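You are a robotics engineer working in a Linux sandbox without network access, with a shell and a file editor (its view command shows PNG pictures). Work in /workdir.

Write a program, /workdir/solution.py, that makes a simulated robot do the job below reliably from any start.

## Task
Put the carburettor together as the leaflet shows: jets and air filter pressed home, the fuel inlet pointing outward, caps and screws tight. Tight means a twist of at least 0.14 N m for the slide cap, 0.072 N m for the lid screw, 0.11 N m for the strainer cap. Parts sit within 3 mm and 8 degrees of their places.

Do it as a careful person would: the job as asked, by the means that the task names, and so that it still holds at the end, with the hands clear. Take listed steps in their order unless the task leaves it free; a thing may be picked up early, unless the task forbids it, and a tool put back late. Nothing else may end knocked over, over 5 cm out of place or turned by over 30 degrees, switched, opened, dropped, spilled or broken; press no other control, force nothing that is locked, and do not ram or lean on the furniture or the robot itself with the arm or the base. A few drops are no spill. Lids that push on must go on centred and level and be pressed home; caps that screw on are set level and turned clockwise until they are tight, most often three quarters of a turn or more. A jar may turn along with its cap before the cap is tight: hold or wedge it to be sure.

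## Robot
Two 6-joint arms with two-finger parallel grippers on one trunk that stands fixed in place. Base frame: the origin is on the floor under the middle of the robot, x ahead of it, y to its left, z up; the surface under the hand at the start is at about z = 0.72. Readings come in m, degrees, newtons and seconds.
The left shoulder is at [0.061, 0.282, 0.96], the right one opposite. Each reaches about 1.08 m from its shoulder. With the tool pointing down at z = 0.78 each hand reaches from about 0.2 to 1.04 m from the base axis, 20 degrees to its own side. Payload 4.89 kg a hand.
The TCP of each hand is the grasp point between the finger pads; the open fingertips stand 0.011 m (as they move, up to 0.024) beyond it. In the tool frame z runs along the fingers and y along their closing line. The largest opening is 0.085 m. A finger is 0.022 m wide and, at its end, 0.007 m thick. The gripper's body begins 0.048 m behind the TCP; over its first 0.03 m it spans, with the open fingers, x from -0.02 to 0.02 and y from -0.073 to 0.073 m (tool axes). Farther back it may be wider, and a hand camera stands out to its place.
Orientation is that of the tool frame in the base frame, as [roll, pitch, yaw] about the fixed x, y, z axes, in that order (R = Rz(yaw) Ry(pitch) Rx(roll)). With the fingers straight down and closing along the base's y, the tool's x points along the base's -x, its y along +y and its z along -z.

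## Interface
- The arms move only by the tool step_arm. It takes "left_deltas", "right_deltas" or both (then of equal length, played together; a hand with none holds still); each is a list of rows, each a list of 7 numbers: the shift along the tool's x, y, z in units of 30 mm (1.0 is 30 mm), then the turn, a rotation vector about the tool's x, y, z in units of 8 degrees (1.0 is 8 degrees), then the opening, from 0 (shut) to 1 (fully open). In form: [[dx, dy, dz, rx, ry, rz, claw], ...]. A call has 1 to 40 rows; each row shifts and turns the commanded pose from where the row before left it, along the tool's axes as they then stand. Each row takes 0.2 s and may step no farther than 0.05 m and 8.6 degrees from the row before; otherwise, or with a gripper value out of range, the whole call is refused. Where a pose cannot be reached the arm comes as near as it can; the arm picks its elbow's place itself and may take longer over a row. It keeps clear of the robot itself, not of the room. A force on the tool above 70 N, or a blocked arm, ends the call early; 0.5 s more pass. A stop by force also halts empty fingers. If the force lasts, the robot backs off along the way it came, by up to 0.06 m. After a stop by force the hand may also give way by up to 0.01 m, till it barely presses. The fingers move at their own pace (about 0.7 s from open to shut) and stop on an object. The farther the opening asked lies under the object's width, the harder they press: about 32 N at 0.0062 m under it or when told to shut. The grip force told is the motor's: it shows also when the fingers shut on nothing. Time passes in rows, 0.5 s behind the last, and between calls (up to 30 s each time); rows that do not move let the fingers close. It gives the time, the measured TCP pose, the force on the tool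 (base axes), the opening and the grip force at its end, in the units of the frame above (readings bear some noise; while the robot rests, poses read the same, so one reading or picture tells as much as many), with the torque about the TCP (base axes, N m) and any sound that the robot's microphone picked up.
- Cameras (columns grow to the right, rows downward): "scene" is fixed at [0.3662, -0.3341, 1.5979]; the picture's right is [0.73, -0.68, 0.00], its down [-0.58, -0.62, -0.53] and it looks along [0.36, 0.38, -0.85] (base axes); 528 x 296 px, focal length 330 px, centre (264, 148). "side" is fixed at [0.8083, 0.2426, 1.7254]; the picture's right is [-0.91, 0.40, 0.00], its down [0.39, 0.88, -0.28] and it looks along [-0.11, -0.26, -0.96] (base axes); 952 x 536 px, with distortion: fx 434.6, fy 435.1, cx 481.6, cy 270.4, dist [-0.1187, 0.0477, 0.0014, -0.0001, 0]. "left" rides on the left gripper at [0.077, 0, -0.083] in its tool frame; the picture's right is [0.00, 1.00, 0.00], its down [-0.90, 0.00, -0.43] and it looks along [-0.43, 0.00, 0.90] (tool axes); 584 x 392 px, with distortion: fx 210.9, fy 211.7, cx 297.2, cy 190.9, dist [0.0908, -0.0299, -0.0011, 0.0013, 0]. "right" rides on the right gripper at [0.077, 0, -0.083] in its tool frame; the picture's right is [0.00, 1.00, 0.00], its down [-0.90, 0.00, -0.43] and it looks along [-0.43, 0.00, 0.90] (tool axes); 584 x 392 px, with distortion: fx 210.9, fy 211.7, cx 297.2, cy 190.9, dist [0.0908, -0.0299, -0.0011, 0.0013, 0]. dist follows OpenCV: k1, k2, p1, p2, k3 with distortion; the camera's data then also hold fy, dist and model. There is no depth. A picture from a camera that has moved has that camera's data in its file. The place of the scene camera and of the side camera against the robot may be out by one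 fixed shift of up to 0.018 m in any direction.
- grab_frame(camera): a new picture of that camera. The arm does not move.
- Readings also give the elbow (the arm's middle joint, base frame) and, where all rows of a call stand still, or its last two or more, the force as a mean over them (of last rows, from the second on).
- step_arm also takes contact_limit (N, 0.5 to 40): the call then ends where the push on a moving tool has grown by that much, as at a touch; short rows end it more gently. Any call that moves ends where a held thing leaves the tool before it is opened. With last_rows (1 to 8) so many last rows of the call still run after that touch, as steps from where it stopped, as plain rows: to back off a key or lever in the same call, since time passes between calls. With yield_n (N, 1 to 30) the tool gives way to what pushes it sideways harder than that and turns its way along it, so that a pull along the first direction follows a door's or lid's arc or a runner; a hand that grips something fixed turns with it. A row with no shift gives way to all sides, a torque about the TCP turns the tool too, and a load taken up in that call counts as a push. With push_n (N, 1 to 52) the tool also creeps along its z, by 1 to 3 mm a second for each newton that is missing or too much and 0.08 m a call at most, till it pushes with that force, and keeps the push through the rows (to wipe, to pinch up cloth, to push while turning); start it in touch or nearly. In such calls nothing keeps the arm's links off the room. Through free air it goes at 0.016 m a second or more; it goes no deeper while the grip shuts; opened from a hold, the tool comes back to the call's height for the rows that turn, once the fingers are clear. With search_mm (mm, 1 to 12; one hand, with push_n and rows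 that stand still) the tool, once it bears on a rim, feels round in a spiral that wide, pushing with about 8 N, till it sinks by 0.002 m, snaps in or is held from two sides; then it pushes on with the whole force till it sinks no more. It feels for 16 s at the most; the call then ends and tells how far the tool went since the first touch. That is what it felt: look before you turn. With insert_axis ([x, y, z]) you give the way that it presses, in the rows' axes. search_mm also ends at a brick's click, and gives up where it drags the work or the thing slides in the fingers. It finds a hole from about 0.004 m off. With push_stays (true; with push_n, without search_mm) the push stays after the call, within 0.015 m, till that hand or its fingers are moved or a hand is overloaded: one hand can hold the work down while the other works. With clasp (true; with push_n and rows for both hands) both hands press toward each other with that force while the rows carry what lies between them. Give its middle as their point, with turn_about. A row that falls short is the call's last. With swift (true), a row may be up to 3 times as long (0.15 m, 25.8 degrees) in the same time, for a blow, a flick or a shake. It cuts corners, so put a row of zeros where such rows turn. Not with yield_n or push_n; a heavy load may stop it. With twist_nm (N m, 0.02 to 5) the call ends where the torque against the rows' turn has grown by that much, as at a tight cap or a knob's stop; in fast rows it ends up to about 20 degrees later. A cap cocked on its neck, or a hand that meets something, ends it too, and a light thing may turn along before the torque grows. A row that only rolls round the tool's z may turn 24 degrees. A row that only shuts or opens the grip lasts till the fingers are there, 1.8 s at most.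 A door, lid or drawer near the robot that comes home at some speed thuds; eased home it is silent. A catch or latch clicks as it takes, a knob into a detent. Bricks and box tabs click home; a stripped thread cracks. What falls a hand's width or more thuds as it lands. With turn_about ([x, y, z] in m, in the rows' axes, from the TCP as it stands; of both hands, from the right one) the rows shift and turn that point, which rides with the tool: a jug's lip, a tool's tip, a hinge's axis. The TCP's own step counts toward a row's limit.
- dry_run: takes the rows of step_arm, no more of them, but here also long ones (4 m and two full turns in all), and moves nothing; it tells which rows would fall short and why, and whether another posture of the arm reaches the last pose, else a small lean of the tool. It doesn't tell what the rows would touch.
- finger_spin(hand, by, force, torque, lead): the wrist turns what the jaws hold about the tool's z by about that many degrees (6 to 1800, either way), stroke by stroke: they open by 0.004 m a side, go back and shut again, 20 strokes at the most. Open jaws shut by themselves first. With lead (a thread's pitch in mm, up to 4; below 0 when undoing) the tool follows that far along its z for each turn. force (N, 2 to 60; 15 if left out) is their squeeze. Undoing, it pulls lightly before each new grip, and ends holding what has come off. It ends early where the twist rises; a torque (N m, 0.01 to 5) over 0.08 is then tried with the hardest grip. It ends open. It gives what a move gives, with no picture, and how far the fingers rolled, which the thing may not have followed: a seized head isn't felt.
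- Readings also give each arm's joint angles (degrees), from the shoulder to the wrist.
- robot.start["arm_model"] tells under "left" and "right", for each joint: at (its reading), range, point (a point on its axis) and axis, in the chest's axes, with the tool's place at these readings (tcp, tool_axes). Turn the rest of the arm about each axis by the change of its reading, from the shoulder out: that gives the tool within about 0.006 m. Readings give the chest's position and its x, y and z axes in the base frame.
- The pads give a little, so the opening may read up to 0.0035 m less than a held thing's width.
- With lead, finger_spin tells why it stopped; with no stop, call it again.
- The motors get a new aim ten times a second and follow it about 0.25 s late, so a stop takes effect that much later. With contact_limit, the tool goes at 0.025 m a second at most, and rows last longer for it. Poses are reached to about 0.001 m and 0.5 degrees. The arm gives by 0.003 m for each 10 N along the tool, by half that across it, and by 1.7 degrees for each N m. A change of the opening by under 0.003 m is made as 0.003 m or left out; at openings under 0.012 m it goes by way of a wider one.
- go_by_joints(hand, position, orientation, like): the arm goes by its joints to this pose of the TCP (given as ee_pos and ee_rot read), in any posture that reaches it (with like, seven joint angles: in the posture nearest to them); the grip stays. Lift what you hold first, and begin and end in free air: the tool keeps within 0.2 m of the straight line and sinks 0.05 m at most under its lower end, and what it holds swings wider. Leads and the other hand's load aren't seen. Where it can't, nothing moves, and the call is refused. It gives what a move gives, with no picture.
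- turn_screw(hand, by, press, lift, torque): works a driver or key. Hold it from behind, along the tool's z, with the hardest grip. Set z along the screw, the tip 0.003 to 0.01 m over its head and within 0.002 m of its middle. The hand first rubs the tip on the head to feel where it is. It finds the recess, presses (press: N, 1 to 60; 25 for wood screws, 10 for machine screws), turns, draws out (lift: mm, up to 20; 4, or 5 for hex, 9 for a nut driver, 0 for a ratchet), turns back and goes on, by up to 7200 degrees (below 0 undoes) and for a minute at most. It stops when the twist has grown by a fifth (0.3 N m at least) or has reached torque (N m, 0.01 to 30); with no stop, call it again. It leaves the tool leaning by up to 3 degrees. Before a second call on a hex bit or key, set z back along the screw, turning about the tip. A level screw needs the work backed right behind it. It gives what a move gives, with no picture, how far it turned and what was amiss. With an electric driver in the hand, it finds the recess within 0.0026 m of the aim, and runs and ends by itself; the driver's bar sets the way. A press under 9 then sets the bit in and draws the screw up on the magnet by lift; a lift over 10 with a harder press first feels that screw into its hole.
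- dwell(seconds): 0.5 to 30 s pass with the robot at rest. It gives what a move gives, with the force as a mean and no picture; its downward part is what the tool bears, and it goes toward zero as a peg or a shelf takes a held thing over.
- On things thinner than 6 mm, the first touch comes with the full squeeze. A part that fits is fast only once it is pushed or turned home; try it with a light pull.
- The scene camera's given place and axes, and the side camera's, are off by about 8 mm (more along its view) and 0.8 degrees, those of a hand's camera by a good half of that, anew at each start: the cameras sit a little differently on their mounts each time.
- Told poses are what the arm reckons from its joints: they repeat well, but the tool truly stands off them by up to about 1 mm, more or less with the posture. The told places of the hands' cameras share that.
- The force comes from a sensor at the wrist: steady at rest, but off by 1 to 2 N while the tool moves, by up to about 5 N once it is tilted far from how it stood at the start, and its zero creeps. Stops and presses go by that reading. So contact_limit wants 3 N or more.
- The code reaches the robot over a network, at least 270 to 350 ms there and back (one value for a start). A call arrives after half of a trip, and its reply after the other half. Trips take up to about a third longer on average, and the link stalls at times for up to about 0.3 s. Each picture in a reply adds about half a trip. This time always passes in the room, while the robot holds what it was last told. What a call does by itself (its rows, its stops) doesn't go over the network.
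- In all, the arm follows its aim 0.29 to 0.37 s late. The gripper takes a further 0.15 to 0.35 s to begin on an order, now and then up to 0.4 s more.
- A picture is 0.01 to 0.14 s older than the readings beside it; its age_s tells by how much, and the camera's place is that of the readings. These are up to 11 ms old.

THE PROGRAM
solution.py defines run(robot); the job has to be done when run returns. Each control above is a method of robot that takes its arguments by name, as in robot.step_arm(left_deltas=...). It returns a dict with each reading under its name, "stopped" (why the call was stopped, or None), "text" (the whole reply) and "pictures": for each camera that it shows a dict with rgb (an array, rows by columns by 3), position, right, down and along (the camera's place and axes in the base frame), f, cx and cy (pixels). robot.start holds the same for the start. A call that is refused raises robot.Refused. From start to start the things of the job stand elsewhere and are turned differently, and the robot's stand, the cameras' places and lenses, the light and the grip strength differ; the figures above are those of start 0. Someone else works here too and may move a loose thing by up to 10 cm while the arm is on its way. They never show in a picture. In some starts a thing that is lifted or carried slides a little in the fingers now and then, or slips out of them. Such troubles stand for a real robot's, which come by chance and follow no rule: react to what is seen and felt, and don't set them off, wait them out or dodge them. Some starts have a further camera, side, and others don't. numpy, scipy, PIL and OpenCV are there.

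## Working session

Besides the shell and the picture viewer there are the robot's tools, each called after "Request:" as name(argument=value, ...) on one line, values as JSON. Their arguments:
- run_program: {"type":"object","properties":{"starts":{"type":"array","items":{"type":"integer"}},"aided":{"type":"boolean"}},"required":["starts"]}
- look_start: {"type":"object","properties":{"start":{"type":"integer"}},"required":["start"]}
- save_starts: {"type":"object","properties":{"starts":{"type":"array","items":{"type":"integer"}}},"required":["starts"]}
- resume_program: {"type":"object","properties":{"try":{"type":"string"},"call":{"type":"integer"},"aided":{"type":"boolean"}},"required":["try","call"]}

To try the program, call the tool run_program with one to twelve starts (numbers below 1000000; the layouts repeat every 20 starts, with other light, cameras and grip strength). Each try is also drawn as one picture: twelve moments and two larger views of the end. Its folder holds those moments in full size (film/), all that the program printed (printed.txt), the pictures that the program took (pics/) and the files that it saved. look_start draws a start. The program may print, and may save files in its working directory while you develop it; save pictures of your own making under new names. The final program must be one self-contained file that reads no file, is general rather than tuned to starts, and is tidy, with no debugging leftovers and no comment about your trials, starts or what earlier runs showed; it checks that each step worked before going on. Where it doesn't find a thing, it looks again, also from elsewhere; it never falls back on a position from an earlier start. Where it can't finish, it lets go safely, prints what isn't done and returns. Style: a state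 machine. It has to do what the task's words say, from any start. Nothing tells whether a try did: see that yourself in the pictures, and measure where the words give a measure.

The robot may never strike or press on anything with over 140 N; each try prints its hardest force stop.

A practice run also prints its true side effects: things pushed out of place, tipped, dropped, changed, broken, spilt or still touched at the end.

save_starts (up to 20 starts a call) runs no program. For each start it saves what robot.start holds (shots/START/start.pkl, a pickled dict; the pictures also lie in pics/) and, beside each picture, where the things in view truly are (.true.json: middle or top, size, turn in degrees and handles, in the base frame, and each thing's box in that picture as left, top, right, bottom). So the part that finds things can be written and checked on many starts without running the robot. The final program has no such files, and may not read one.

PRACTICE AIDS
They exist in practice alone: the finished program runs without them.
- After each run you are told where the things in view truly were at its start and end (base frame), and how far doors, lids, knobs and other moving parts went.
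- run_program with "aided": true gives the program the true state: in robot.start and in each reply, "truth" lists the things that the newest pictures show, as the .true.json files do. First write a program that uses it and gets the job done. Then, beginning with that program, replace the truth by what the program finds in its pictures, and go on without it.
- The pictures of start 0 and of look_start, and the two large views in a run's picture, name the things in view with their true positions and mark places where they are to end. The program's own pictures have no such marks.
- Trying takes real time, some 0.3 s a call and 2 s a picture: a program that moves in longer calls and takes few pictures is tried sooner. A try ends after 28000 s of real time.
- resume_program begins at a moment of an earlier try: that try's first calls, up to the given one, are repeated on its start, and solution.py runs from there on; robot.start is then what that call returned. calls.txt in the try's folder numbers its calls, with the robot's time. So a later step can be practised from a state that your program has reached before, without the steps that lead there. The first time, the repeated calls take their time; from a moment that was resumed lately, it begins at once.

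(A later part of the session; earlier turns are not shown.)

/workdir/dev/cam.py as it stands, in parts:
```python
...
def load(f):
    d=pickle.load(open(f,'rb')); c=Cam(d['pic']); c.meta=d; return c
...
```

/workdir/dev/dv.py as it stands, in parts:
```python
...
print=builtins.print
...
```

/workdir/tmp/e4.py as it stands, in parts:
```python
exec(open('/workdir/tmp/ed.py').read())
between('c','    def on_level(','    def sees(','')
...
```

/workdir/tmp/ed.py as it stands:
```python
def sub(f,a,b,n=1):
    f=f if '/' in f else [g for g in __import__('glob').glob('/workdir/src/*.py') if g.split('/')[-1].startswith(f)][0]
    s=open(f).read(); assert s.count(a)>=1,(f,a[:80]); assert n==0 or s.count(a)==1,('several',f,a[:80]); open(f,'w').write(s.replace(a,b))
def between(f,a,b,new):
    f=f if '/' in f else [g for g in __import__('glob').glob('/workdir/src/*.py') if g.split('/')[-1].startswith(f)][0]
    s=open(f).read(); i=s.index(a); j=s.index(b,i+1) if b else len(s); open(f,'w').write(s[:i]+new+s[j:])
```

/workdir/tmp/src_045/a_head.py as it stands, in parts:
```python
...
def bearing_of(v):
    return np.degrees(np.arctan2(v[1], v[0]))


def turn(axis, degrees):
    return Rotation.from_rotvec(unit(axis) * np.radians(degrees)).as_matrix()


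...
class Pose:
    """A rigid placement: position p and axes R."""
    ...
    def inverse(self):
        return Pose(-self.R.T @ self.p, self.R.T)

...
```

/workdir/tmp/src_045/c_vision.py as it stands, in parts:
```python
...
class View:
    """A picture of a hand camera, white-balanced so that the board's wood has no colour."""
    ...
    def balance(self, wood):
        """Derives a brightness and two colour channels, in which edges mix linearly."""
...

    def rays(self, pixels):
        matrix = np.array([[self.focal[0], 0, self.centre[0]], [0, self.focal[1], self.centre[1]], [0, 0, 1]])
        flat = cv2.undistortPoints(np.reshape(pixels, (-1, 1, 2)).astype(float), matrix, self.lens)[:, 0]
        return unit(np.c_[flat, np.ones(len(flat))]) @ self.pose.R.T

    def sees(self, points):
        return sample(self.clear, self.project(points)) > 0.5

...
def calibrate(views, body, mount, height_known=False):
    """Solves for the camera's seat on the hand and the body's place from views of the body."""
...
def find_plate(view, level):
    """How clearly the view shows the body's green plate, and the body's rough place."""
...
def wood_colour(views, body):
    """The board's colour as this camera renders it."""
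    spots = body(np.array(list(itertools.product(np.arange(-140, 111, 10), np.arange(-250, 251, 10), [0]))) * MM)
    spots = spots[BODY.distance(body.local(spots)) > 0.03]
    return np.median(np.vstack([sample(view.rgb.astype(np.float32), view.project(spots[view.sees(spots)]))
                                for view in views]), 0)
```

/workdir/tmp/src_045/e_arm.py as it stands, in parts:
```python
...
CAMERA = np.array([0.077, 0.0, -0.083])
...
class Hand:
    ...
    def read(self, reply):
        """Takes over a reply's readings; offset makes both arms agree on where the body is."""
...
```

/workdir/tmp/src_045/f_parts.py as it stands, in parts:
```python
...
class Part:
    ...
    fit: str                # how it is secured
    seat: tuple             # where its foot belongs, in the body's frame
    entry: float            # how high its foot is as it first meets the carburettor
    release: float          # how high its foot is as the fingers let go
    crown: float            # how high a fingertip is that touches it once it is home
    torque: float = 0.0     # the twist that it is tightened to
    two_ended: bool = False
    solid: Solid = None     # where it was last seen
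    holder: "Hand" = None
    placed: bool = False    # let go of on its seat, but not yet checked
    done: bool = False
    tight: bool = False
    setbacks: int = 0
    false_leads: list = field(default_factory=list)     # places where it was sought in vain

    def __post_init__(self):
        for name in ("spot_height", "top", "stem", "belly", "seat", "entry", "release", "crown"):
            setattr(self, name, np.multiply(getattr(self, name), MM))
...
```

```bash
cd /workdir && cat src/e_arm.py; cat runs/045_start100/pics/004_right.json; head -8 runs/045_start100/calls.txt
```

```text
# ------------------------------------------------------------------------------------ arms and room

UPPER_ARM, FOREARM, WRIST_OFFSET, WRIST_LINK, HAND_LENGTH = 0.425, 0.392, 0.134, 0.0998, 0.2422
CAMERA = np.array([0.077, 0.0, -0.083])
FULL_OPENING = 0.085
STIFFNESS = 2500.0
DETOURS = 300


def down(yaw):
    """Tool axes with the fingers straight down; at yaw 0 the camera is on the robot's side."""
    return frame(-Z, -heading(yaw))


class Room:
    """All that the arms must keep clear of, placed from the carburettor body."""

    def __init__(self, parts):
        self.body = self.leaflet = None
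        self.parts = parts

    def solids(self, skip=()):
        fixed = [Solid(shape, self.body) for shape in [BODY] + FITTINGS]
        return fixed + [part.solid for part in self.parts if part.solid and not part.holder and part not in skip]

    def cloud(self, skip=()):
        return np.vstack([solid.skin for solid in self.solids(skip)])

    def floor_gap(self, points):
        local = self.body.local(points)
        return np.min([piece.distance(local) for piece in (BOARD, BENCH, BODY.pieces[0])], 0)

    def furniture_gap(self, points):
        local = self.body.local(points)
        return np.minimum(np.min([piece.distance(local) for piece in (WALL, *CLUTTER)], 0),
                          LEAFLET.distance(self.leaflet.local(points)))

    def height(self, point):
        """How high a point is over the board."""
        return self.body.local(point)[..., 2]

    def headroom(self, points):
        """How far the points may sink before one of them meets the ground."""
        local = self.body.local(points)
        return min(np.min(local[:, 2] - GROUND.under(local + 1.5 * MM * side)) for side in (X, -X, Y, -Y))


class Hand:
    """One arm: its readings, its kinematics, collision-free travel and its camera."""

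    def __init__(self, robot, side, room):
        self.robot, self.side, self.room = robot, side, room
        self.sign = 1 if side == "left" else -1
        self.shoulder = np.add(robot.start["chest position"], robot.start["arm_model"][side]["point"][0])
        self.other = None
        self.mount, self.wood, self.offset = Pose(), np.array([150.0, 115.0, 75.0]), np.zeros(3)
        self.load, self.grip, self.lost, self.snapped = None, None, False, False
        self.read(robot.start)
        self.aim, self.opening = self.pose, FULL_OPENING

    def read(self, reply):
        """Takes over a reply's readings; offset makes both arms agree on where the body is."""
        side = self.side
        axes = Rotation.from_euler("xyz", reply[side + "_ee_rot"], degrees=True).as_matrix()
        self.pose = Pose(reply[side + "_ee_pos"] + self.offset, axes)
        self.force, self.moment = np.array(reply[side + "_wrist_force"]), np.array(reply[side + "_moment"])
        self.width, self.reply = reply[side + "_gripper_width"], reply
        return reply

    def shift_frame(self, by):
        self.offset, self.aim, self.pose = self.offset + by, self.aim.shifted(by), self.pose.shifted(by)

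    @property
    def fingers(self):
        return Solid(gripper(self.width), self.pose)

    @property
    def tips(self):
        return self.pose(finger_reach(self.width) * Z)

    @property
    def held(self):
        return Solid(self.load.shape, self.pose * self.load.pose)

    @property
    def is_empty(self):
        return self.lost or self.width < self.opening + 0.8 * MM

    def hold(self, solid):
        self.load = Solid(solid.shape, self.pose.inverse() * solid.pose)

    # Kinematics

    def wrist_axes(self, p, pointing):
        """The arm's heading, its sideways axis and the middle wrist axis for a tool place and direction."""
        x, y, _ = p - HAND_LENGTH * pointing - self.shoulder
        ahead = heading(np.degrees(np.arctan2(y, x) + self.sign * np.arcsin(WRIST_OFFSET / max(np.hypot(x, y), 0.14))))
        sideways = np.cross(Z, ahead)
        return ahead, sideways, unit(np.cross(pointing, sideways))

    def roll(self, pose):
        """The last joint's angle, counted anticlockwise as seen from the wrist."""
        zero = -self.wrist_axes(pose.p, pose.axis)[2]
        return np.degrees(np.arctan2(dot(np.cross(zero, pose.R[:, 0]), -pose.axis), dot(zero, pose.R[:, 0])))

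    def rolled(self, p, pointing, roll):
        return Pose(p, turn(-pointing, roll) @ frame(pointing, -self.wrist_axes(p, pointing)[2]))

    def links(self, pose):
        """Balls (x, y, z, radius) that fill the arm at this tool pose; None where it cannot be reached."""
        ahead, sideways, middle = self.wrist_axes(pose.p, pose.axis)
        wrist = pose.p - HAND_LENGTH * pose.axis
        bend = wrist - WRIST_LINK * middle
        out, up = dot(bend - self.shoulder, ahead), bend[2] - self.shoulder[2]
        cosine = (out ** 2 + up ** 2 - UPPER_ARM ** 2 - FOREARM ** 2) / (2 * UPPER_ARM * FOREARM)
        if not -0.85 < cosine < 0.97 or abs(self.roll(pose)) > 168 or abs(dot(sideways, pose.axis)) > 0.93:
            return None
        elbow_angle = np.arccos(cosine)
        lean = np.arctan2(out, up) - np.arctan2(FOREARM * np.sin(elbow_angle), UPPER_ARM + FOREARM * cosine)
        pitch = np.degrees(lean + elbow_angle - np.arctan2(dot(middle, ahead), middle[2])) + 90
        if not 10 < pitch < 230:
            return None
        outward = self.sign * sideways
        elbow = self.shoulder + UPPER_ARM * (np.sin(lean) * ahead + np.cos(lean) * Z)
        knuckle = bend + WRIST_OFFSET * outward
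        bones = [(self.shoulder - 0.138 * outward, elbow - 0.138 * outward, 0.065, 6), (elbow, knuckle, 0.05, 8),
                 (knuckle + 0.008 * outward, bend, 0.052, 4), (bend - 0.015 * middle, wrist, 0.052, 3),
                 (wrist - 0.015 * pose.axis, wrist + 0.09 * pose.axis, 0.05, 4)]
        return np.vstack([np.c_[np.linspace(a, b, n), np.full(n, radius)] for a, b, radius, n in bones])

    def checker(self, skip=(), width=None, floor=True, carrying=True, rival_pose=None, meeting=False):
        """A function that tells how much room a tool pose has to spare, up to 2 cm; below zero is none."""
        room, other, shape = self.room, self.other, gripper(self.width if width is None else width)
        cloud, rival_pose = room.cloud(skip), rival_pose or other.pose
        rival_arm, rival_hand = other.links(rival_pose), rival_pose(gripper(other.width).skin)
        if other.load and not meeting:
            rival_hand = np.vstack([rival_hand, rival_pose(other.load.skin)])

        def spare(pose):
            balls = self.links(pose)
            if balls is None:
                return -1.0
            centres, radii, skin = balls[:, :3], balls[:, 3], pose(shape.skin)
            gaps = [0.02, np.min(np.minimum(room.furniture_gap(centres), room.floor_gap(centres)) - radii) - 8 * MM,
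                    room.furniture_gap(skin).min() - 2 * MM,
                    room.floor_gap(skin if floor else skin[shape.skin[:, 2] < -0.01]).min(),
                    np.min(length(skin[::4, None] - centres[6:14]) - radii[6:14]) - 0.02,
                    np.min(length(rival_hand[::9, None] - centres) - radii) - 0.02,
                    shape.gap_to(pose.local(rival_hand)) - (0 if meeting else 8 * MM)]
            if rival_arm is not None:
                gaps += [np.min(length(centres[:, None] - rival_arm[:, :3]) - radii[:, None] - rival_arm[:, 3]) - 0.025,
                         np.min(shape.distance(pose.local(rival_arm[:, :3])) - rival_arm[:, 3]) - 0.02]
            if min(gaps) < -0.02:
                return min(gaps)
            gaps.append(shape.gap_to(pose.local(cloud)))
            low = balls[room.height(centres) - radii < 0.15]
            if len(low):
                gaps.append(np.min(length(cloud[::15, None] - low[:, :3]) - low[:, 3]) - 8 * MM)
            if self.load and carrying:
                carried = Solid(self.load.shape, pose * self.load.pose)
                gaps += [room.floor_gap(carried.skin[::3]).min(), room.furniture_gap(carried.skin[::3]).min(),
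                         carried.shape.gap_to(carried.pose.local(cloud)),
                         carried.shape.gap_to(carried.pose.local(rival_hand))]
            return min(gaps)

        return spare

    # Motion

    def leg(self, start, goal, step=0.035, degrees=7.0):
        """Poses along a straight line on which the wrist rolls the way that its joint allows."""
        rolls, tip = (self.roll(start), self.roll(goal)), angle(start.axis, goal.axis)
        count = int(max(1, length(goal.p - start.p) / step + 1, (tip + abs(rolls[1] - rolls[0])) / degrees + 1))
        while True:
            poses = [start] + [self.rolled(start.p + t * (goal.p - start.p),
                                           turn(np.cross(start.axis, goal.axis), t * tip) @ start.axis,
                                           rolls[0] + t * (rolls[1] - rolls[0]))
                                for t in np.arange(1, count + 1) / count]
            if max(length(a.step_to(b)[3:]) for a, b in zip(poses, poses[1:])) < np.radians(degrees + 1):
                return poses[1:]
            count += 1 + count // 4

    def routes(self, start, goal):
        """Ways from one pose to another as lists of corners: the short ones first, then random detours."""
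        def over_the_top(ends, height, back):
            over = [pose.shifted(max(height - self.room.height(pose.p), 0) * (Z - back / height * X)) for pose in ends]
            middle = self.rolled((over[0].p + over[1].p) / 2 - back * X, -Z, (self.roll(start) + self.roll(goal)) / 2)
            return ([ends[0], over[0], *between, over[1], ends[1], goal] for between in ([], [middle]))

        def beside(pose):
            pointing = unit(pose.axis - RANDOM.uniform(0, 1.5) * Z)
            shift = RANDOM.uniform(0, 1) * (RANDOM.normal(size=3) * 0.06 - 0.06 * pose.axis)
            return self.rolled(pose.p + shift, pointing, self.roll(pose))

        yield [goal]
        for height, drawn, back in itertools.product((0.15, 0.19, 0.25, 0.33, 0.4), (0.0, 0.08), (0.0, 0.06, 0.15)):
            yield from over_the_top([pose.shifted(-drawn * pose.axis) for pose in (start, goal)], height, back)
        for _ in range(DETOURS):
            yield from over_the_top([beside(start), goal.shifted(-RANDOM.choice((0, 0.08)) * goal.axis)],
                                    RANDOM.uniform(0.12, 0.4), RANDOM.uniform(-0.03, 0.15))

    def plan(self, goal, persist=False):
        """The corners of a clear way to the goal, or None; the room to spare has to grow away from both ends."""
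        spare = self.checker()
        at_start, at_goal = spare(self.aim), spare(goal)
        if at_goal < 0:
            return None
        for margin, growth, tries in ((0.012, 0.15, 61), (4 * MM, 0.03, None))[:1 + persist]:
            def is_clear(pose):
                return spare(pose) >= min(margin, at_start + growth * length(pose.p - self.aim.p) - 1.5 * MM,
                                          at_goal + growth * length(pose.p - goal.p) - 1.5 * MM)

            for corners in itertools.islice(self.routes(self.aim, goal), tries):
                if all(map(is_clear, corners)) and all(
                        is_clear(pose) for a, b in zip([self.aim] + corners, corners) for pose in self.leg(a, b, 0.015, 8)):
                    return corners
        return None

    def send(self, poses, rest=2, **options):
        """Plays the poses as rows, then rests; returns why the robot stopped short, if it did."""
        rows = []
        for pose in poses:
            step = self.aim.inverse() * pose
            rows.append([*(step.p / 0.03), *(Rotation.from_matrix(step.R).as_rotvec(degrees=True) / 8)])
            self.aim = pose
        rows = [[float(v) for v in (*row, self.opening / FULL_OPENING)] for row in rows + [[0] * 6] * rest]
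        for first in range(0, len(rows), 40):
            reply = self.read(self.robot.step_arm(**{self.side + "_deltas": rows[first:first + 40]}, **options))
            self.snapped = self.snapped or "heard: snap" in reply["text"]
            if reply["stopped"]:
                self.aim = self.pose
                for hand in (self, self.other):
                    hand.lost |= "left the tool" in reply["stopped"] and f"{hand.side} hand" in reply["stopped"]
                return reply["stopped"]
        return None

    def follow(self, corners, tolerance=0.7 * MM):
        """Moves through free air and makes up for what the arm is off at the end."""
        poses, start = [], self.aim
        for corner in corners:
            if length(start.step_to(corner)) > 1e-4:
                leg = self.leg(start, corner)
                poses += leg[:-1] + self.leg(([start] + leg)[-2], corner, 0.012) + [corner]
            start = corner
        stopped = self.send(poses)
        for attempt in range(4):
            error = self.pose.step_to(corners[-1])
            if stopped or length(error[:3]) > 0.03:
                self.aim = self.pose
                raise Trouble(f"the {self.side} arm did not get through: {stopped or 'it fell short'}")
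            if attempt == 3 or length(error[:3]) < tolerance and length(error[3:]) < np.radians(0.4):
                break
            self.aim = self.pose
            stopped = self.send(self.leg(self.aim, corners[-1]))

    def travel(self, goal, tolerance=0.7 * MM, approach=0.0):
        """Goes to the goal by a clear way; if it can, the last stretch runs along the fingers."""
        corners = self.plan(goal.shifted(-approach * goal.axis)) or self.plan(goal, persist=True)
        if corners is None:
            raise Trouble(f"no clear way for the {self.side} arm")
        self.follow(corners + [goal], tolerance)

    def reach_any(self, poses, tolerance):
        """Goes to an early one of the poses that has a clear way; tells whether one had."""
        poses = list(itertools.islice(poses, 12))
        for pose, persist in [(pose, False) for pose in poses] + [(pose, True) for pose in poses[:3]]:
            corners = self.plan(pose, persist)
            if corners:
                self.follow(corners, tolerance)
                return True
        return False

    def slide(self, by, step=0.01, **options):
        """A straight move without planning, for use close to the work."""
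        count = int(length(by) / step) + 1
        return self.send([self.aim.shifted(np.multiply(by, (k + 1) / count)) for k in range(count)], **options)

    def feel(self, by, force=4.0, step=0.004):
        """A slow straight move that ends at a touch; tells whether there was one."""
        return self.slide(by, step, contact_limit=force) is not None

    def search(self, force, radius=3):
        """Feels round for the hole that the held part bears beside, and pushes it in."""
        self.send([], 6, push_n=force, search_mm=radius, insert_axis=[float(v) for v in -self.aim.R[2]])
        self.aim = self.pose

    def twist(self, degrees, step=20, **options):
        """Rolls the tool clockwise as seen from the wrist."""
        count = int(abs(degrees) / step) + 1
        return self.send([self.aim * Pose(R=turn(Z, degrees * (k + 1) / count)) for k in range(count)], **options)

    def set_opening(self, width):
        width = float(np.clip(width, 0, FULL_OPENING))
        if width != self.opening:
            self.opening = width
            self.send([], 3)

    def park(self):
        place = Pose((0.38, 0.32 * self.sign, 1.04), down(0))
        if length(self.pose.step_to(place)) > 0.03:
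            self.travel(place, 0.02)

    # Looking

    def view(self, picture):
        return View(dict(picture, position=picture["position"] + self.offset), self.mount, self.wood, self.pose, self.width)

    def snap(self):
        return self.view(self.robot.grab_frame(camera=self.side)["pictures"][self.side])

    def look(self, poses, margin=0.01):
        """Takes a picture from the first of the poses that can be reached safely."""
        spare = self.checker()
        return self.snap() if self.reach_any((pose for pose in poses if spare(pose) >= margin), 0.01) else None

    def look_at(self, points, directions, skip=()):
        """Takes a close picture of the points, from an early one of the directions if the view is open."""
        target, options = points.mean(0), []
        farther = max(length(points - target).max() - 0.05, 0)
        screens = self.room.solids(skip) + [self.other.fingers, Solid(LEAFLET_SHAPE, self.room.leaflet)]
        for rank, toward in enumerate(directions):
            hidden = np.any([screen.hides(target + 0.15 * toward, points) for screen in screens], 0).mean()
            for distance, bearing, off_axis in itertools.product((0.13, 0.15, 0.18, 0.22), range(1, 360, 30), (0, 12, 24)):
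                axes = frame(-toward, heading(bearing)) @ turn(Y, off_axis)
                pose = Pose(target + (distance + farther) * toward - axes @ CAMERA, axes)
                cost = (distance / 0.02 + max(angle(pose.axis, -Z) - 20, 0) / 15 + abs(off_axis - 12) / 24
                        + abs(self.roll(pose) - self.roll(self.aim)) / 120 + rank / 3 + 6 * hidden)
                options.append((cost, pose))
        return self.look(pose for _, pose in sorted(options, key=lambda option: option[0]))
{"position": [0.6124, 0.0558, 0.9163], "right": [-0.0023, 1.0, 0.0001], "down": [0.4902, 0.001, 0.8716], "along": [0.8716, 0.0021, -0.4902], "f": 210.9, "cx": 297.2, "cy": 190.9, "fy": 211.7, "dist": [0.0908, -0.0299, -0.0011, 0.0013, 0], "model": "radial", "age_s": 0.016}1 3.6 s step_arm
2 8.0 s step_arm
3 8.3 s grab_frame
4 12.3 s step_arm
5 12.7 s grab_frame
6 16.7 s step_arm
7 17.0 s grab_frame
8 20.9 s step_arm
```

```bash
cd /workdir && cat src/g_skills.py
```

```text
# ----------------------------------------------------------------------------------------- skills

def look_around(hand, solid, skip):
    """Close pictures of a spot from three sides."""
    hand.set_opening(FULL_OPENING)
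    points = solid.pose(solid.shape.feelers[:16])
    first = -1 if hand.roll(hand.aim) < 0 else 1
    views = [hand.look_at(points, [slant(180 + first * (roll + off), elevation)
                                   for off, elevation in ((0, 56), (25, 56), (-25, 56), (0, 70), (50, 66), (-50, 66))], skip)
             for roll in (105, 0, -105)]
    return [view for view in views if view]


def look_at_ends(hand, solid, skip):
    """Close pictures of a lying solid from both its ends."""
    views = [hand.look_at(solid.pose(solid.shape.feelers[:16]),
                          [slant(bearing_of(end * solid.pose.axis) + off, elevation)
                           for elevation in (35, 45, 55) for off in (0, 20, -20)], skip) for end in (1, -1)]
    return [view for view in views if view]


def shut(hand, part, grip, solid):
    """Closes the fingers on the part and makes sure that they have it."""
    hand.set_opening(grip.width - 2.5 * MM if part.shape is GASKET else 0.0)
    hand.send([], 2)
    hand.lost, too_wide = False, hand.width - grip.width
    if hand.is_empty or not (too_wide < 5 * MM if grip.purpose == ROUGH else -3.5 * MM < too_wide < 2.5 * MM):
        found = hand.width
        hand.set_opening(grip.opening)
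        hand.slide(-0.03 * hand.pose.axis)
        raise Trouble(f"the fingers shut to {found / MM:.1f} mm, not on the {part.name}")
    hand.load, hand.grip, part.holder = Solid(part.shape, grip.pose.inverse() * solid.pose), grip, hand


def let_go(hand, part, slack):
    """Opens the fingers by the slack and draws them well off the part."""
    if part.holder is hand:
        part.solid, part.holder = hand.held, None
    depth, hand.load = finger_reach(0) - hand.load.skin[:, 2].min(), None
    hand.set_opening(max(hand.grip.width, hand.width - MM) + slack)
    hand.slide(-(depth + 0.02) * hand.pose.axis)


def fallen(solid, room):
    """The solid on the ground straight under where it is."""
    return Solid(solid.shape, solid.pose.shifted(-room.headroom(solid.skin) * Z))


def stand_off(grip, solid, gap):
    """The grip's pose, drawn back until the fingertips are so far from the part."""
    depth = finger_reach(grip.width) - grip.pose.local(solid.skin)[:, 2].min()
    return grip.pose.shifted(-(depth + gap) * grip.pose.axis)


def close_in(hand, part, grip):
    """Brings the open fingers over the part and makes sure that it is still there."""
    room, solid = hand.room, part.solid
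    hand.set_opening(grip.opening)
    hand.travel(stand_off(grip, solid, 0.012), 0.5 * MM, 0.04)
    view = hand.snap()
    seen, share = refine(solid, [view], spread(1, 1), room.solids([part]))
    note("pre-grasp", share, length(seen.middle - solid.middle) / MM, views=[view], solid=seen)
    if (share < 0.4 or length(seen.middle - solid.middle) > 3 * MM) and not part.doubts(solid.middle):
        hand.slide(-0.04 * hand.pose.axis)
        raise Trouble(f"the {part.name} is no longer where it was")


def pick_up(hand, part, grip):
    """Lowers the open fingers round the part by feel, shuts them and lifts it."""
    way = grip.pose.p - hand.pose.p
    overshoot = 2.5 * MM if grip.grounded else 0.0
    touched = hand.feel(grip.pose.axis * (dot(way, grip.pose.axis) + overshoot))
    short = dot(grip.pose.p - hand.pose.p, grip.pose.axis)
    note("approach", touched, short / MM)
    if touched and short > 2 * MM:
        hand.slide(-0.03 * hand.pose.axis)
        raise Trouble(f"the fingers met something over the {part.name}")
    if touched:
        hand.slide(-grip.pose.axis * (0.3 * MM + finger_reach(grip.width) - finger_reach(grip.opening)))
    shut(hand, part, grip, part.solid)
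    if hand.slide(0.03 * Z):
        raise Trouble(f"the {part.name} did not come up")


def passing_room(giver, grip):
    """How much room the taker's fingers have beside the giver's."""
    taker = Solid(gripper(grip.opening), grip.pose)
    return min(a.shape.gap_to(a.pose.local(b.skin)) for a, b in ((taker, giver.fingers), (giver.fingers, taker)))


def passing_grips(giver, grips):
    """The grips that keep clear of the giver's fingers; those that close across the giver's cost least."""
    for grip in grips:
        grip.opening = grip.width + 9 * MM
        spare = passing_room(giver, grip)
        grip.cost += 2 * abs(dot(grip.pose.R[:, 1], giver.pose.R[:, 1])) - min(spare / MM, 2)
        if spare > 0 and lies_between(grip, giver.held):
            yield grip


def meeting_pose(giver, grips):
    """A pose for the giver, with both hands near to straight down, at which the taker can come to the part."""
    taker, room, options = giver.other, giver.room, []
    for grip in sorted(grips, key=lambda grip: grip.cost)[:8]:
        relative = giver.pose.inverse() * grip.pose
        between = frame(Z - relative.axis, (0.6, 0.8, 0.1))
        for bearing, elevation, spin in itertools.product((0, 25, -25, 50, -50), (0, 15, -15, 35, -35), range(0, 360, 15)):
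            axes = frame(slant(bearing - 90 * giver.sign, elevation), Z) @ turn(Z, spin) @ between.T
            lean = max(angle(axes[:, 2], -Z), angle(axes @ relative.axis, -Z))
            options.append((lean / 10 + abs(bearing) / 40 + grip.cost, axes, relative, grip))
    giver_spare = giver.checker()
    for _, axes, relative, grip in sorted(options, key=lambda option: option[0])[:1500]:
        for place in itertools.product((-0.14, -0.06), (-0.03,), (0.14, 0.2, 0.28)):
            pose = Pose(room.body(place), axes)
            takes = [pose * relative * Pose(-back * Z) for back in (0, 0.06)]
            stations = zip((giver, taker, taker), (pose, *takes))
            if any(hand.links(station) is None or abs(hand.roll(station)) > 150 for hand, station in stations):
                continue
            taker_spare = taker.checker(width=grip.opening, rival_pose=pose, meeting=True)
            if giver_spare(pose) > 0.015 and taker_spare(takes[0]) > 0 and taker_spare(takes[1]) > 0.015:
                return pose, pose * relative
    raise Trouble("the hands cannot meet")


def feel_end(hand, solid, axes):
    """Touches the top of a solid with the shut fingers, and so corrects its place along its axis."""
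    axis = solid.pose.axis
    top = solid.pose(solid.shape.skin[:, 2].max() * Z)
    hand.set_opening(0.0)
    hand.follow([tips_at(top + 7 * MM * axis, axes, 0.0)], 0.4 * MM)
    touched = hand.feel(-0.012 * axis)
    error = dot(hand.tips - top, axis)
    note("felt end", touched, error / MM)
    hand.slide(0.008 * axis)
    if not touched:
        raise Trouble("nothing is to be felt in the other hand's fingers")
    return Solid(solid.shape, solid.pose.shifted(error * axis))


def pass_on(giver, part, make_grips):
    """The other hand takes the part over, with one of the grips that make_grips offers."""
    taker = giver.other
    taker.park()
    pose, planned = meeting_pose(giver, list(passing_grips(giver, make_grips(part, giver.held))))
    giver.travel(pose)
    taker.set_opening(0.05)
    waiting = stand_off(Grip(READY, planned, part.top[1]), giver.held, 0.022)
    across = giver.pose.R[:, 1] * np.sign(dot(giver.pose.R[:, 1], Z - X))
    views = [taker.look_at(planned(finger_reach(0) * Z)[None],
                           [unit(side * across - ahead * planned.axis) for side in (1, -1) for ahead in (0.6, 0.9, 1.3)]),
             taker.look([waiting * Pose(-back * Z, turn(Z, roll))
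                         for back in (0, 0.015, 0.03) for roll in (0, 15, -15)], 5 * MM)]
    views = [view for view in views if view]
    seen, share = track(giver.held, giver.pose, views, [giver.fingers])
    note("passing", len(views), share, giver.held.pose.step_to(seen.pose), views=views, solid=seen)
    if len(views) < 2 or share < 0.25:
        raise Trouble(f"the {part.name} does not show in the fingers")
    if right_way_round(seen, views) is not seen:
        giver.hold(seen.flipped())
        giver.grip.purpose = ROUGH
        raise Trouble(f"the {part.name} is held the wrong way round")
    if part.shape is SCREW:
        seen = feel_end(taker, seen, frame(-seen.pose.axis, planned.R[:, 0]))
    giver.hold(seen)
    grips = [grip for grip in passing_grips(giver, make_grips(part, seen))
             if taker.checker(width=grip.opening, meeting=True)(grip.pose) > 0]
    if not grips:
        raise Trouble(f"the {part.name} has slid too far into the fingers")
    grip = min(grips, key=lambda grip: grip.cost + length(planned.step_to(grip.pose)[3:]) * 2)
    taker.set_opening(grip.opening)
    taker.follow([stand_off(grip, seen, 0.008)], 0.4 * MM)
    touched = taker.feel(grip.pose.axis * dot(grip.pose.p - taker.pose.p, grip.pose.axis))
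    note("taker", touched, taker.pose.local(grip.pose.p) / MM)
    if touched and length(grip.pose.p - taker.pose.p) > 1.5 * MM:
        taker.slide(-0.03 * taker.pose.axis)
        raise Trouble("the hands met too soon")
    shut(taker, part, grip, seen)
    let_go(giver, part, 12 * MM)
    giver.park()


def free_spots(room, part):
    """Places on the board with nothing near them that both hands reach, the handiest first."""
    hand = part.holder
    spots = room.body(np.array(list(itertools.product(range(-120, 71, 10), range(-260, 261, 10), [0]))) * MM)
    spots = spots[[all(arm.links(arm.rolled(spot + 0.2 * Z + 0.03 * X, -Z, 0)) is not None for arm in (hand, hand.other))
                   for spot in spots]]
    cloud = room.cloud([part])[::7]
    spare = np.array([length((cloud - spot)[:, :2]).min() for spot in spots]) - part.shape.reach
    spare[BODY.pieces[0].distance(room.body.local(spots) + 4 * MM * Z) < 0.03] = 0
    spare[BOARD.distance(room.body.local(spots) - (part.shape.reach + 0.015) * X - MM * Z) > 0] = 0
    return spots[np.argsort(length(spots - hand.tips) / 20 - np.minimum(spare, 0.035))]


def set_down(hand, part, poses):
    """Lowers the part to the ground in the first of the tool poses that has room, and lets go."""
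    spare = hand.checker(width=hand.width + 10 * MM, carrying=False)
    skin = np.vstack([hand.load.skin, gripper(hand.width).skin])
    poses = (pose.shifted((0.012 - hand.room.headroom(pose(skin))) * Z) for pose in poses)
    if not hand.reach_any((pose for pose in poses if spare(pose) > 6 * MM), 0.7 * MM):
        raise Trouble(f"there is no room to put the {part.name} down")
    hand.feel(-0.016 * Z)
    let_go(hand, part, 10 * MM)


def put_down(part):
    """Sets the part down on a free spot of the board, as it is held."""
    hand = part.holder
    hand.other.park()
    set_down(hand, part, (Pose(spot - axes @ hand.load.middle, axes) for spot in free_spots(hand.room, part)[:12]
                          for axes in (turn(Z, yaw) @ hand.pose.R for yaw in (0, 45, -45, 90, -90, 180))))


def over_seat(room, part, height, spin):
    """The part's pose on its seat's axis, with its foot at this height."""
    return room.body * Pose((*part.seat[:2], height), turn(Z, spin))


def reaches_seat(hand, part):
    """Whether the arm is long enough to hold the part well over its seat."""
    tips = over_seat(hand.room, part, part.entry + part.top[0] + 0.03, 0).p
    return hand.links(hand.rolled(tips + finger_reach(0) * Z, -Z, 0)) is not None


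def fitting_spin(hand, part, load):
    """Of the ways round in which the part may go in, the one that suits the hand best, and what it costs."""
    spare = hand.checker([part], hand.grip.width + 5 * MM if hand.load else part.top[1] + 5 * MM, carrying=False)
    options = [(np.inf, 0)]
    for spin in range(0, 360, 15 if part.shape.is_round else 180 if part.two_ended else 360):
        pose = over_seat(hand.room, part, part.release + 4 * MM, spin) * load.inverse()
        room_left = min(spare(pose), spare(pose.shifted(0.03 * Z)))
        if room_left > (-MM if part.shape is GASKET else 0.5 * MM):
            awkward = abs(hand.roll(pose) - STROKE) if part.fit == CAP else angle(pose.R[:, 0], hand.sign * Y - X)
            options.append((max(4 - room_left / MM, 0) + awkward / 60, spin))
    return min(options)[::-1]


def measure_held(hand, part):
    """Finds the held part against the body, with the hand's own camera and from the side with the other.

    The long screwdriver, and a part that has given trouble, are looked at from a second side.
    """
    room, other = hand.room, hand.other
    foot = hand.held.skin[np.argsort(hand.held.skin[:, 2])[:150:10]]
    side = bearing_of(hand.pose.R[:, 1] * np.sign(dot(hand.pose.R[:, 1], other.sign * Y - 0.8 * X)))
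    other.set_opening(FULL_OPENING)
    views = [hand.snap(), other.look_at(foot, [slant(side + off, elevation) for elevation in (28, 40)
                                               for off in (30, -30, 15, -15, 45, -45, 0, 150, -150)])]
    if views[1] and (part.fit == TOOL or part.setbacks > 1):
        side = bearing_of(views[1].pose.p - foot[0])
        views.append(other.look_at(foot, [slant(side + off, 32) for off in (70, -70, 55, -55, 90, -90, 40, -40)]))
    screens = [hand.fingers, *(solid for solid in room.solids() if solid.shape not in FITTINGS)]
    views = [register(view, room.body, [hand.held] + [s for s in screens if s.shape is not BODY]) for view in views if view]
    seen, share = track(hand.held, hand.pose, views, screens)
    note("held", len(views), share, hand.held.pose.step_to(seen.pose), views=views, solid=seen)
    if share < 0.25:
        raise Trouble(f"the {part.name} does not show in the fingers")
    hand.hold(seen)


def look_on_body(hand, part):
    """Measures a part that sits on the carburettor; gives its place and the share of its edges that showed."""
    room = hand.room
    screens = room.solids([part])
    views = [register(view, room.body, [part.solid] + [s for s in screens if s.shape is not BODY])
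             for view in look_around(hand, part.solid, [part])]
    shifted = [Solid(part.shape, part.solid.pose.shifted(3 * MM * side)) for side in heading(np.arange(0, 360, 60))]
    seen, share = max((refine(guess, views, spread(1, 2), screens, (3, 2, 2, 1.5, 1.2))
                       for guess in [part.solid] + (shifted if part.shape.is_round else spun(part.solid))),
                      key=lambda fit: fitness(fit[0], views, screens) + 0.3 * fit[1])
    note("seated", len(views), share, views=views, solid=seen)
    return seen, share


def square_up(hand, part):
    """Squeezes the gasket or the lid into line with the flange under it, across both pairs of flanks."""
    seat, opening = over_seat(hand.room, part, FLANGE_TOP, 0), FLANGE_WIDTH + 11 * MM
    spare = hand.checker([part], opening)
    for side in (1, -1):
        along = seat.R @ heading(side * FLANK_ANGLE)
        middle = seat(-2.5 * MM * Z) - side * 1.5 * MM * along
        pose = max((tips_at(middle, frame(-Z, flip * along), FLANGE_WIDTH) for flip in (1, -1)),
                   key=lambda pose: min(spare(pose), 0.5 * MM) - abs(hand.roll(pose)) * 1e-6)
        hand.set_opening(opening)
        hand.travel(pose.shifted(0.04 * Z), 0.4 * MM, 0.02)
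        if not hand.feel(-0.04 * Z):
            hand.set_opening(FLANGE_WIDTH - 3 * MM)
            note("squeezed", hand.width / MM, hand.force)
            hand.set_opening(opening)
        hand.slide(0.05 * Z)


def fingers_over(hand, point, width, skip):
    """An upright tool pose with the fingertips at the point, turned to where there is most room."""
    spare = hand.checker(skip, width)
    poses = [tips_at(point, down(yaw), width) for yaw in range(0, 360, 15)]
    return max(poses, key=lambda pose: min(spare(pose.shifted(3 * MM * Z)) / MM, 3)
               - abs(hand.roll(pose) - hand.roll(hand.aim)) / 90)


def touch(hand, point, skip=(), force=0.0, above=0.014):
    """Comes down on a point with the shut fingers, and presses if asked; gives how far over it they stop."""
    hand.set_opening(0.0)
    hand.travel(fingers_over(hand, point, 0.0, skip).shifted(above * Z), approach=0.02)
    hand.feel(-(above + 7 * MM) * Z)
    first = hand.tips[2] - point[2]
    if force and abs(first) < 6 * MM:
        hand.feel(-(max(first, 0) + force / STIFFNESS + 4 * MM) * Z, force, 0.002)
    excess = hand.tips[2] - point[2]
    note("touch", first / MM, excess / MM, hand.force)
    hand.slide(0.03 * Z)
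    return excess


def press_on(hand, part, force=0.0):
    """How much too high the part's top stands after a touch or a press."""
    return touch(hand, hand.room.body((*part.seat[:2], part.crown)), [part], force, max(part.entry - part.seat[2], 0.014))


def tighten(hand, torque, idle, push):
    """Turns clockwise in small steps until the wrist feels the torque; tells whether it did."""
    for _ in range(min(14, int(hand.roll(hand.aim) + 170) // 5)):
        hand.twist(5, push_n=push)
        note("twist", hand.moment[2] - idle, hand.room.height(hand.tips) / MM)
        if hand.moment[2] - idle >= torque:
            return True
    return False
```

```bash
cd /workdir && cat > tmp/cal.py <<'EOF'
exec(open('/workdir/dev/dv.py').read())
import os
from PIL import Image
CAM=Pose(CAMERA,Rotation.from_matrix(np.transpose([[0,1,0],[-0.90,0,-0.43],[-0.43,0,0.90]])).as_matrix())
def pic_view(f,wood=np.array([150.0,115.0,75.0])):
    d=json.load(open(f[:-4]+'.json')); d['rgb']=np.array(Image.open(f).convert('RGB')); d['position']=np.array(d['position'])
    told=Pose(d['position'],Rotation.from_matrix(np.transpose([d['right'],d['down'],d['along']])).as_matrix())
    return View(d,Pose(),wood,told*CAM.inverse(),0.085)
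def cal_files(run,side):
    import re
    log=open(f'/workdir/runs/{run}/log.txt').read()
    n=[int(m[1]) for m in re.findall(r'(\d+): calibrated (\d+)',log)]
    fs=sorted(glob.glob(f'/workdir/runs/{run}/pics/*_{side}.png'),key=lambda f:int(os.path.basename(f).split('_')[0]))
    return fs[0],fs[1:1+n[0 if side=='right' else 2]]
if __name__=='__main__':
    for run in sorted(glob.glob('/workdir/runs/04[345]_start*')):
        run=os.path.basename(run)
        out=[]
        for side in ('right','left'):
            f0,fs=cal_files(run,side)
            s,p=find_plate(pic_view(f0),0.732); out.append((round(float(s),3),(p.p[:2]*1000).round(),round(bearing_of(p.R[:,0]))))
        log=[l.split('calibrated')[1].strip()[:70] for l in open(f'/workdir/runs/{run}/log.txt') if 'calibrated' in l]
        print(run,out,log[1],'|',log[3][:8])
EOF
python3 tmp/cal.py
```

```text
043_start60 [(0.163, array([728.,  40.]), 0), (0.149, array([740.,  56.]), 0)] 9 0.59 [739.8  49.7 731.3]mm [-0. -0. -0.]deg [-1.1  4.4 -2.6]mm [0.2  | 11 0.59 
043_start65 [(0.143, array([640., 148.]), 0), (0.148, array([644., 152.]), 0)] 9 0.59 [639.5 149.5 732.4]mm [-0.  -0.  -0.1]deg [ 1.3 -4.1  8.4]mm [  | 11 0.59 
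043_start66 [(0.167, array([628.,  56.]), 0), (0.175, array([636.,  52.]), 0)] 11 0.59 [639.8  50.3 732.1]mm [-0. -0.  0.]deg [-4.6  2.4 11.5]mm [-0. | 11 0.61 
043_start67 [(0.196, array([644.,  96.]), 0), (0.171, array([636., 104.]), 0)] 11 0.61 [640.3  99.7 732.4]mm [-0. -0.  0.]deg [ 0.2 -0.9  0.6]mm [ 0. | 11 0.59 
043_start69 [(0.175, array([684.,  48.]), 0), (0.175, array([688.,  52.]), 0)] 11 0.61 [690.8  49.3 732.7]mm [-0. -0.  0.]deg [-2.4  3.6  4.3]mm [0.3 | 11 0.59 
043_start71 [(0.163, array([684.,  60.]), 0), (0.152, array([692.,  52.]), 0)] 11 0.59 [690.3  49.2 732.1]mm [-0. -0. -0.]deg [-4.1  5.2  9.3]mm [ 0. | 11 0.58 
043_start72 [(0.184, array([736.,  44.]), 0), (0.134, array([728.,  36.]), -4)] 8 0.61 [739.3  49.3 731.6]mm [-0.  -0.  -0.1]deg [  0.3   2.6 -11. ]mm | 11 0.60 
043_start73 [(0.168, array([684.,  48.]), 0), (0.166, array([688.,  52.]), 0)] 11 0.57 [690.2  49.8 731.9]mm [-0. -0. -0.]deg [-2.1 -1.   7.2]mm [-0. | 11 0.60 
043_start75 [(0.188, array([632.,  48.]), 0), (0.148, array([644.,  48.]), 0)] 11 0.59 [639.8  48.7 731.9]mm [-0.  -0.   0.1]deg [-1.5 -0.8  1.8]mm [ | 11 0.59 
043_start76 [(0.124, array([740.,  52.]), 0), (0.17, array([736.,  48.]), 0)] 8 0.55 [739.7  50.1 732.8]mm [-0.  -0.   0.2]deg [-1.8 -3.2  4.4]mm [  | 11 0.59 
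044_start110 [(0.175, array([636., 148.]), 0), (0.154, array([640., 156.]), 0)] 9 0.56 [639.3 149.8 732.1]mm [-0.  -0.   0.1]deg [-1.3 -3.3 11.3]mm [0 | 11 0.60 
044_start111 [(0.171, array([688.,  52.]), 0), (0.169, array([688.,  56.]), 0)] 11 0.62 [689.2  49.6 731.1]mm [-0. -0. -0.]deg [-1.7 -0.5  0.2]mm [ 0. | 11 0.62 
044_start112 [(0.183, array([736.,  48.]), 0), (0.147, array([748.,  48.]), 2)] 8 0.58 [739.5  49.4 732. ]mm [-0.  -0.   0.1]deg [2.4 2.4 8.5]mm [ 0.4 | 11 0.58 
044_start113 [(0.163, array([684.,  48.]), 0), (0.157, array([680.,  48.]), 0)] 11 0.59 [689.6  50.3 732. ]mm [-0. -0.  0.]deg [ 1.6 -0.2  4.7]mm [-0. | 11 0.60 
044_start114 [(0.159, array([736., 104.]), 0), (0.17, array([740.,  96.]), 0)] 8 0.63 [739.5 100.4 731.8]mm [-0.  -0.   0.1]deg [-0.  -1.2 -2. ]mm [  | 11 0.61 
044_start115 [(0.207, array([644.,  40.]), 0), (0.158, array([636.,  52.]), 0)] 11 0.61 [639.7  49.7 732. ]mm [-0. -0.  0.]deg [  1.8   2.9 -12.4]mm [ | 11 0.59 
044_start116 [(0.178, array([732.,  44.]), 0), (0.173, array([732.,  40.]), 0)] 9 0.59 [739.6  49.6 731.9]mm [-0.  -0.  -0.1]deg [0.4 2.5 4.1]mm [-0.3 | 11 0.58 
044_start117 [(0.102, array([740.,  48.]), -2), (0.13, array([740.,  44.]), 0)] 8 0.59 [740.1  49.1 732.4]mm [-0.  -0.   0.1]deg [-0.5 -1.  -2. ]mm [  | 11 0.61 
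044_start118 [(0.179, array([684., 104.]), 0), (0.145, array([680., 104.]), 0)] 9 0.59 [689.6 100.5 731.9]mm [-0.  -0.   0.2]deg [-5.7  1.4 -1. ]mm [0 | 11 0.59 
044_start119 [(0.138, array([728.,  52.]), 0), (0.152, array([744.,  48.]), 0)] 8 0.63 [740.8  49.7 732.1]mm [-0.  -0.   0.2]deg [-2.7  2.6 -1.3]mm [0 | 11 0.61 
045_start100 [(0.145, array([728.,  56.]), 8), (0.134, array([740.,  60.]), 0)] 8 0.41 [740.8  53.2 732.1]mm [-0.  -0.   7.2]deg [ 0.3 -2.3 -1.3]mm [  | 11 0.36 
045_start101 [(0.167, array([684., 136.]), 0), (0.145, array([688., 148.]), 0)] 8 0.61 [689.3 149.1 731.8]mm [-0. -0. -0.]deg [-1.2 -2.6 -8.6]mm [-0.3 | 11 0.62 
045_start102 [(0.155, array([736.,  48.]), 0), (0.154, array([732.,  48.]), 0)] 8 0.62 [740.2  48.7 732.8]mm [-0. -0. -0.]deg [ 1.4 -0.6 -1.6]mm [ 0.1 | 11 0.62 
045_start103 [(0.168, array([684., 148.]), 2), (0.175, array([684., 152.]), 0)] 8 0.63 [689.  149.9 732.3]mm [-0.  -0.   0.1]deg [ 0.8 -2.5 -3.8]mm [- | 11 0.60 
045_start104 [(0.166, array([676.,  48.]), 0), (0.143, array([688.,  48.]), 0)] 11 0.58 [689.4  48.9 732. ]mm [-0. -0. -0.]deg [1.2 3.2 3.5]mm [-0.2   | 11 0.58 
045_start105 [(0.197, array([636., 140.]), 0), (0.146, array([632., 152.]), 0)] 9 0.63 [640.2 149.1 732.2]mm [ 0. -0.  0.]deg [ 7.   2.9 -5.8]mm [ 0.2 | 11 0.59 
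045_start106 [(0.165, array([628.,  52.]), 0), (0.183, array([644.,  52.]), 0)] 11 0.59 [640.9  49.4 731.4]mm [-0. -0.  0.]deg [-3.9  7.4  7.6]mm [0.  | 11 0.58 
045_start107 [(0.183, array([636.,  96.]), -2), (0.168, array([640.,  96.]), 0)] 11 0.60 [639.4  99.3 732.2]mm [-0. -0. -0.]deg [-1.   3.2 -1.1]mm [0.1 | 11 0.61 
045_start108 [(0.159, array([688.,  96.]), 0), (0.158, array([696.,  96.]), 2)] 9 0.57 [689.9  99.1 732.1]mm [-0.  -0.   0.2]deg [-0.4 -3.3  2.2]mm [0 | 11 0.60 
045_start109 [(0.176, array([684.,  48.]), 0), (0.15, array([688.,  44.]), 0)] 11 0.60 [689.5  50.  732.4]mm [-0. -0.  0.]deg [-0.7  3.6 -1.5]mm [ 0. | 11 0.56 
```

```bash
cd /workdir && cat > tmp/cal2.py <<'EOF'
__name__='x'
exec(open('/workdir/tmp/cal.py').read())
for run in ['045_start100','044_start117']:
  for side in ('right',):
    f0,fs=cal_files(run,side)
    s,p=find_plate(pic_view(f0),0.732)
    views=[pic_view(f) for f in fs]
    wood=wood_colour(views,p)
    for v in views: v.balance(wood)
    print([ (round(float(s),2),round(bearing_of(q.R[:,0]))) for s,q in (find_plate(v,0.732) for v in views)])
    for yaw in (-14,-10,-8,-6,-4,-2,0,2,4,6,8,10,14):
        for v in views: v.pose=v.told
        t=time.time()
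        m,b,share=calibrate(views,Pose(p.p,turn(Z,yaw)),Pose())
        print(run,side,yaw,round(share,2),(b.p*1000).round(1),round(bearing_of(b.R[:,0]),1),round(time.time()-t,1))
EOF
python3 tmp/cal2.py
```

```text
Traceback (most recent call last):
  File "/workdir/tmp/cal2.py", line 2, in <module>
    exec(open('/workdir/tmp/cal.py').read())
    ~~~~^^^^^^^^^^^^^^^^^^^^^^^^^^^^^^^^^^^^
  File "<string>", line 1, in <module>
  File "<string>", line 3, in <module>
  File "/workdir/src/f_parts.py", line 13, in <module>
    @dataclass(eq=False)
     ~~~~~~~~~^^^^^^^^^^
AttributeError: 'NoneType' object has no attribute '__dict__'. Did you mean: '__dir__'?
```

```bash
cd /workdir && cp -r src tmp/src_046a && grep -n ': "' src/*.py | head; python3 - <<'EOF'
exec(open('tmp/ed.py').read())
sub('f','''    holder: "Hand" = None
''','''    holder: object = None   # the hand that has it
''')
between('c','    def rays(self, pixels):','    def sees(','')
EOF
grep -n "rays" src/*.py dev/common.py dev/dv.py; python3 tmp/cal2.py
```

```text
src/f_parts.py:32:    holder: "Hand" = None
src/b_shapes.py:153:        """For rays from the eye through the targets: the range and colour of the first surface."""
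src/b_shapes.py:154:        rays = unit(targets - eye)
src/b_shapes.py:155:        centre = dot(self.middle - eye, rays)
src/b_shapes.py:156:        ranges, colours = np.maximum(centre - self.reach, 0.025), np.full(len(rays), NOTHING)
src/b_shapes.py:157:        live = np.flatnonzero(length(eye + rays * centre[:, None] - self.middle) < self.reach)
src/b_shapes.py:159:            gaps = np.array([piece.distance(eye + rays[live] * ranges[live, None]) for piece in self.pieces])
src/c_vision.py:253:    pixels = view.project(np.stack(np.broadcast_arrays(xs[:, None], ys, level + 8 * MM), -1))
src/c_vision.py:257:    cells = np.stack(np.broadcast_arrays(cells[:, None], cells, 4 * MM), -1)
src/d_find.py:101:    cells = np.stack(np.broadcast_arrays(xs[:, None], ys, 0.0), -1)
[(0.16, 0), (0.12, 0), (0.12, -8), (0.15, 0), (0.14, 0), (0.15, 0), (0.12, 2), (0.1, 0)]
045_start100 right -14 0.41 [725.6  49.5 736.7] -13.8 3.8
045_start100 right -10 0.41 [735.8  52.5 729.6] -8.9 3.7
045_start100 right -8 0.41 [736.   49.2 730.1] -7.4 3.8
045_start100 right -6 0.43 [736.9  49.  732.3] -4.5 3.7
045_start100 right -4 0.48 [738.8  49.6 731.5] -1.7 3.8
045_start100 right -2 0.61 [740.1  49.3 731.5] -0.1 3.7
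045_start100 right 0 0.61 [740.2  49.2 731.6] -0.0 3.7
045_start100 right 2 0.61 [740.2  49.2 731.7] 0.1 3.8
045_start100 right 4 0.47 [739.9  50.3 731.8] 1.7 3.8
045_start100 right 6 0.4 [738.9  51.5 728.9] 5.0 3.8
045_start100 right 8 0.41 [740.9  54.3 727.6] 7.3 3.9
045_start100 right 10 0.39 [734.5  52.7 732.1] 11.6 3.8
045_start100 right 14 0.4 [739.8  55.  733.8] 13.8 3.8
[(0.14, 0), (0.11, 0), (0.15, -4), (0.15, 0), (0.15, 0), (0.17, 0), (0.13, 0), (0.08, 22)]
044_start117 right -14 0.37 [743.   45.8 726.8] -15.0 3.8
044_start117 right -10 0.39 [743.8  48.6 731.7] -9.0 4.0
044_start117 right -8 0.38 [744.3  48.1 732. ] -6.3 3.8
044_start117 right -6 0.38 [740.6  48.2 731.7] -3.5 3.7
044_start117 right -4 0.51 [740.   49.1 730.9] -0.8 3.7
044_start117 right -2 0.59 [740.2  49.2 732.5] 0.1 3.7
044_start117 right 0 0.59 [740.1  49.2 732.4] 0.1 3.7
044_start117 right 2 0.59 [740.2  49.1 732.4] 0.1 3.8
044_start117 right 4 0.57 [740.5  49.1 732.4] 0.3 3.8
044_start117 right 6 0.36 [741.4  52.1 731.3] 5.8 3.9
044_start117 right 8 0.37 [742.9  51.9 732.5] 6.6 3.8
044_start117 right 10 0.38 [739.5  53.1 730.8] 7.6 3.9
044_start117 right 14 0.38 [741.6  54.9 726.4] 13.3 3.7
```

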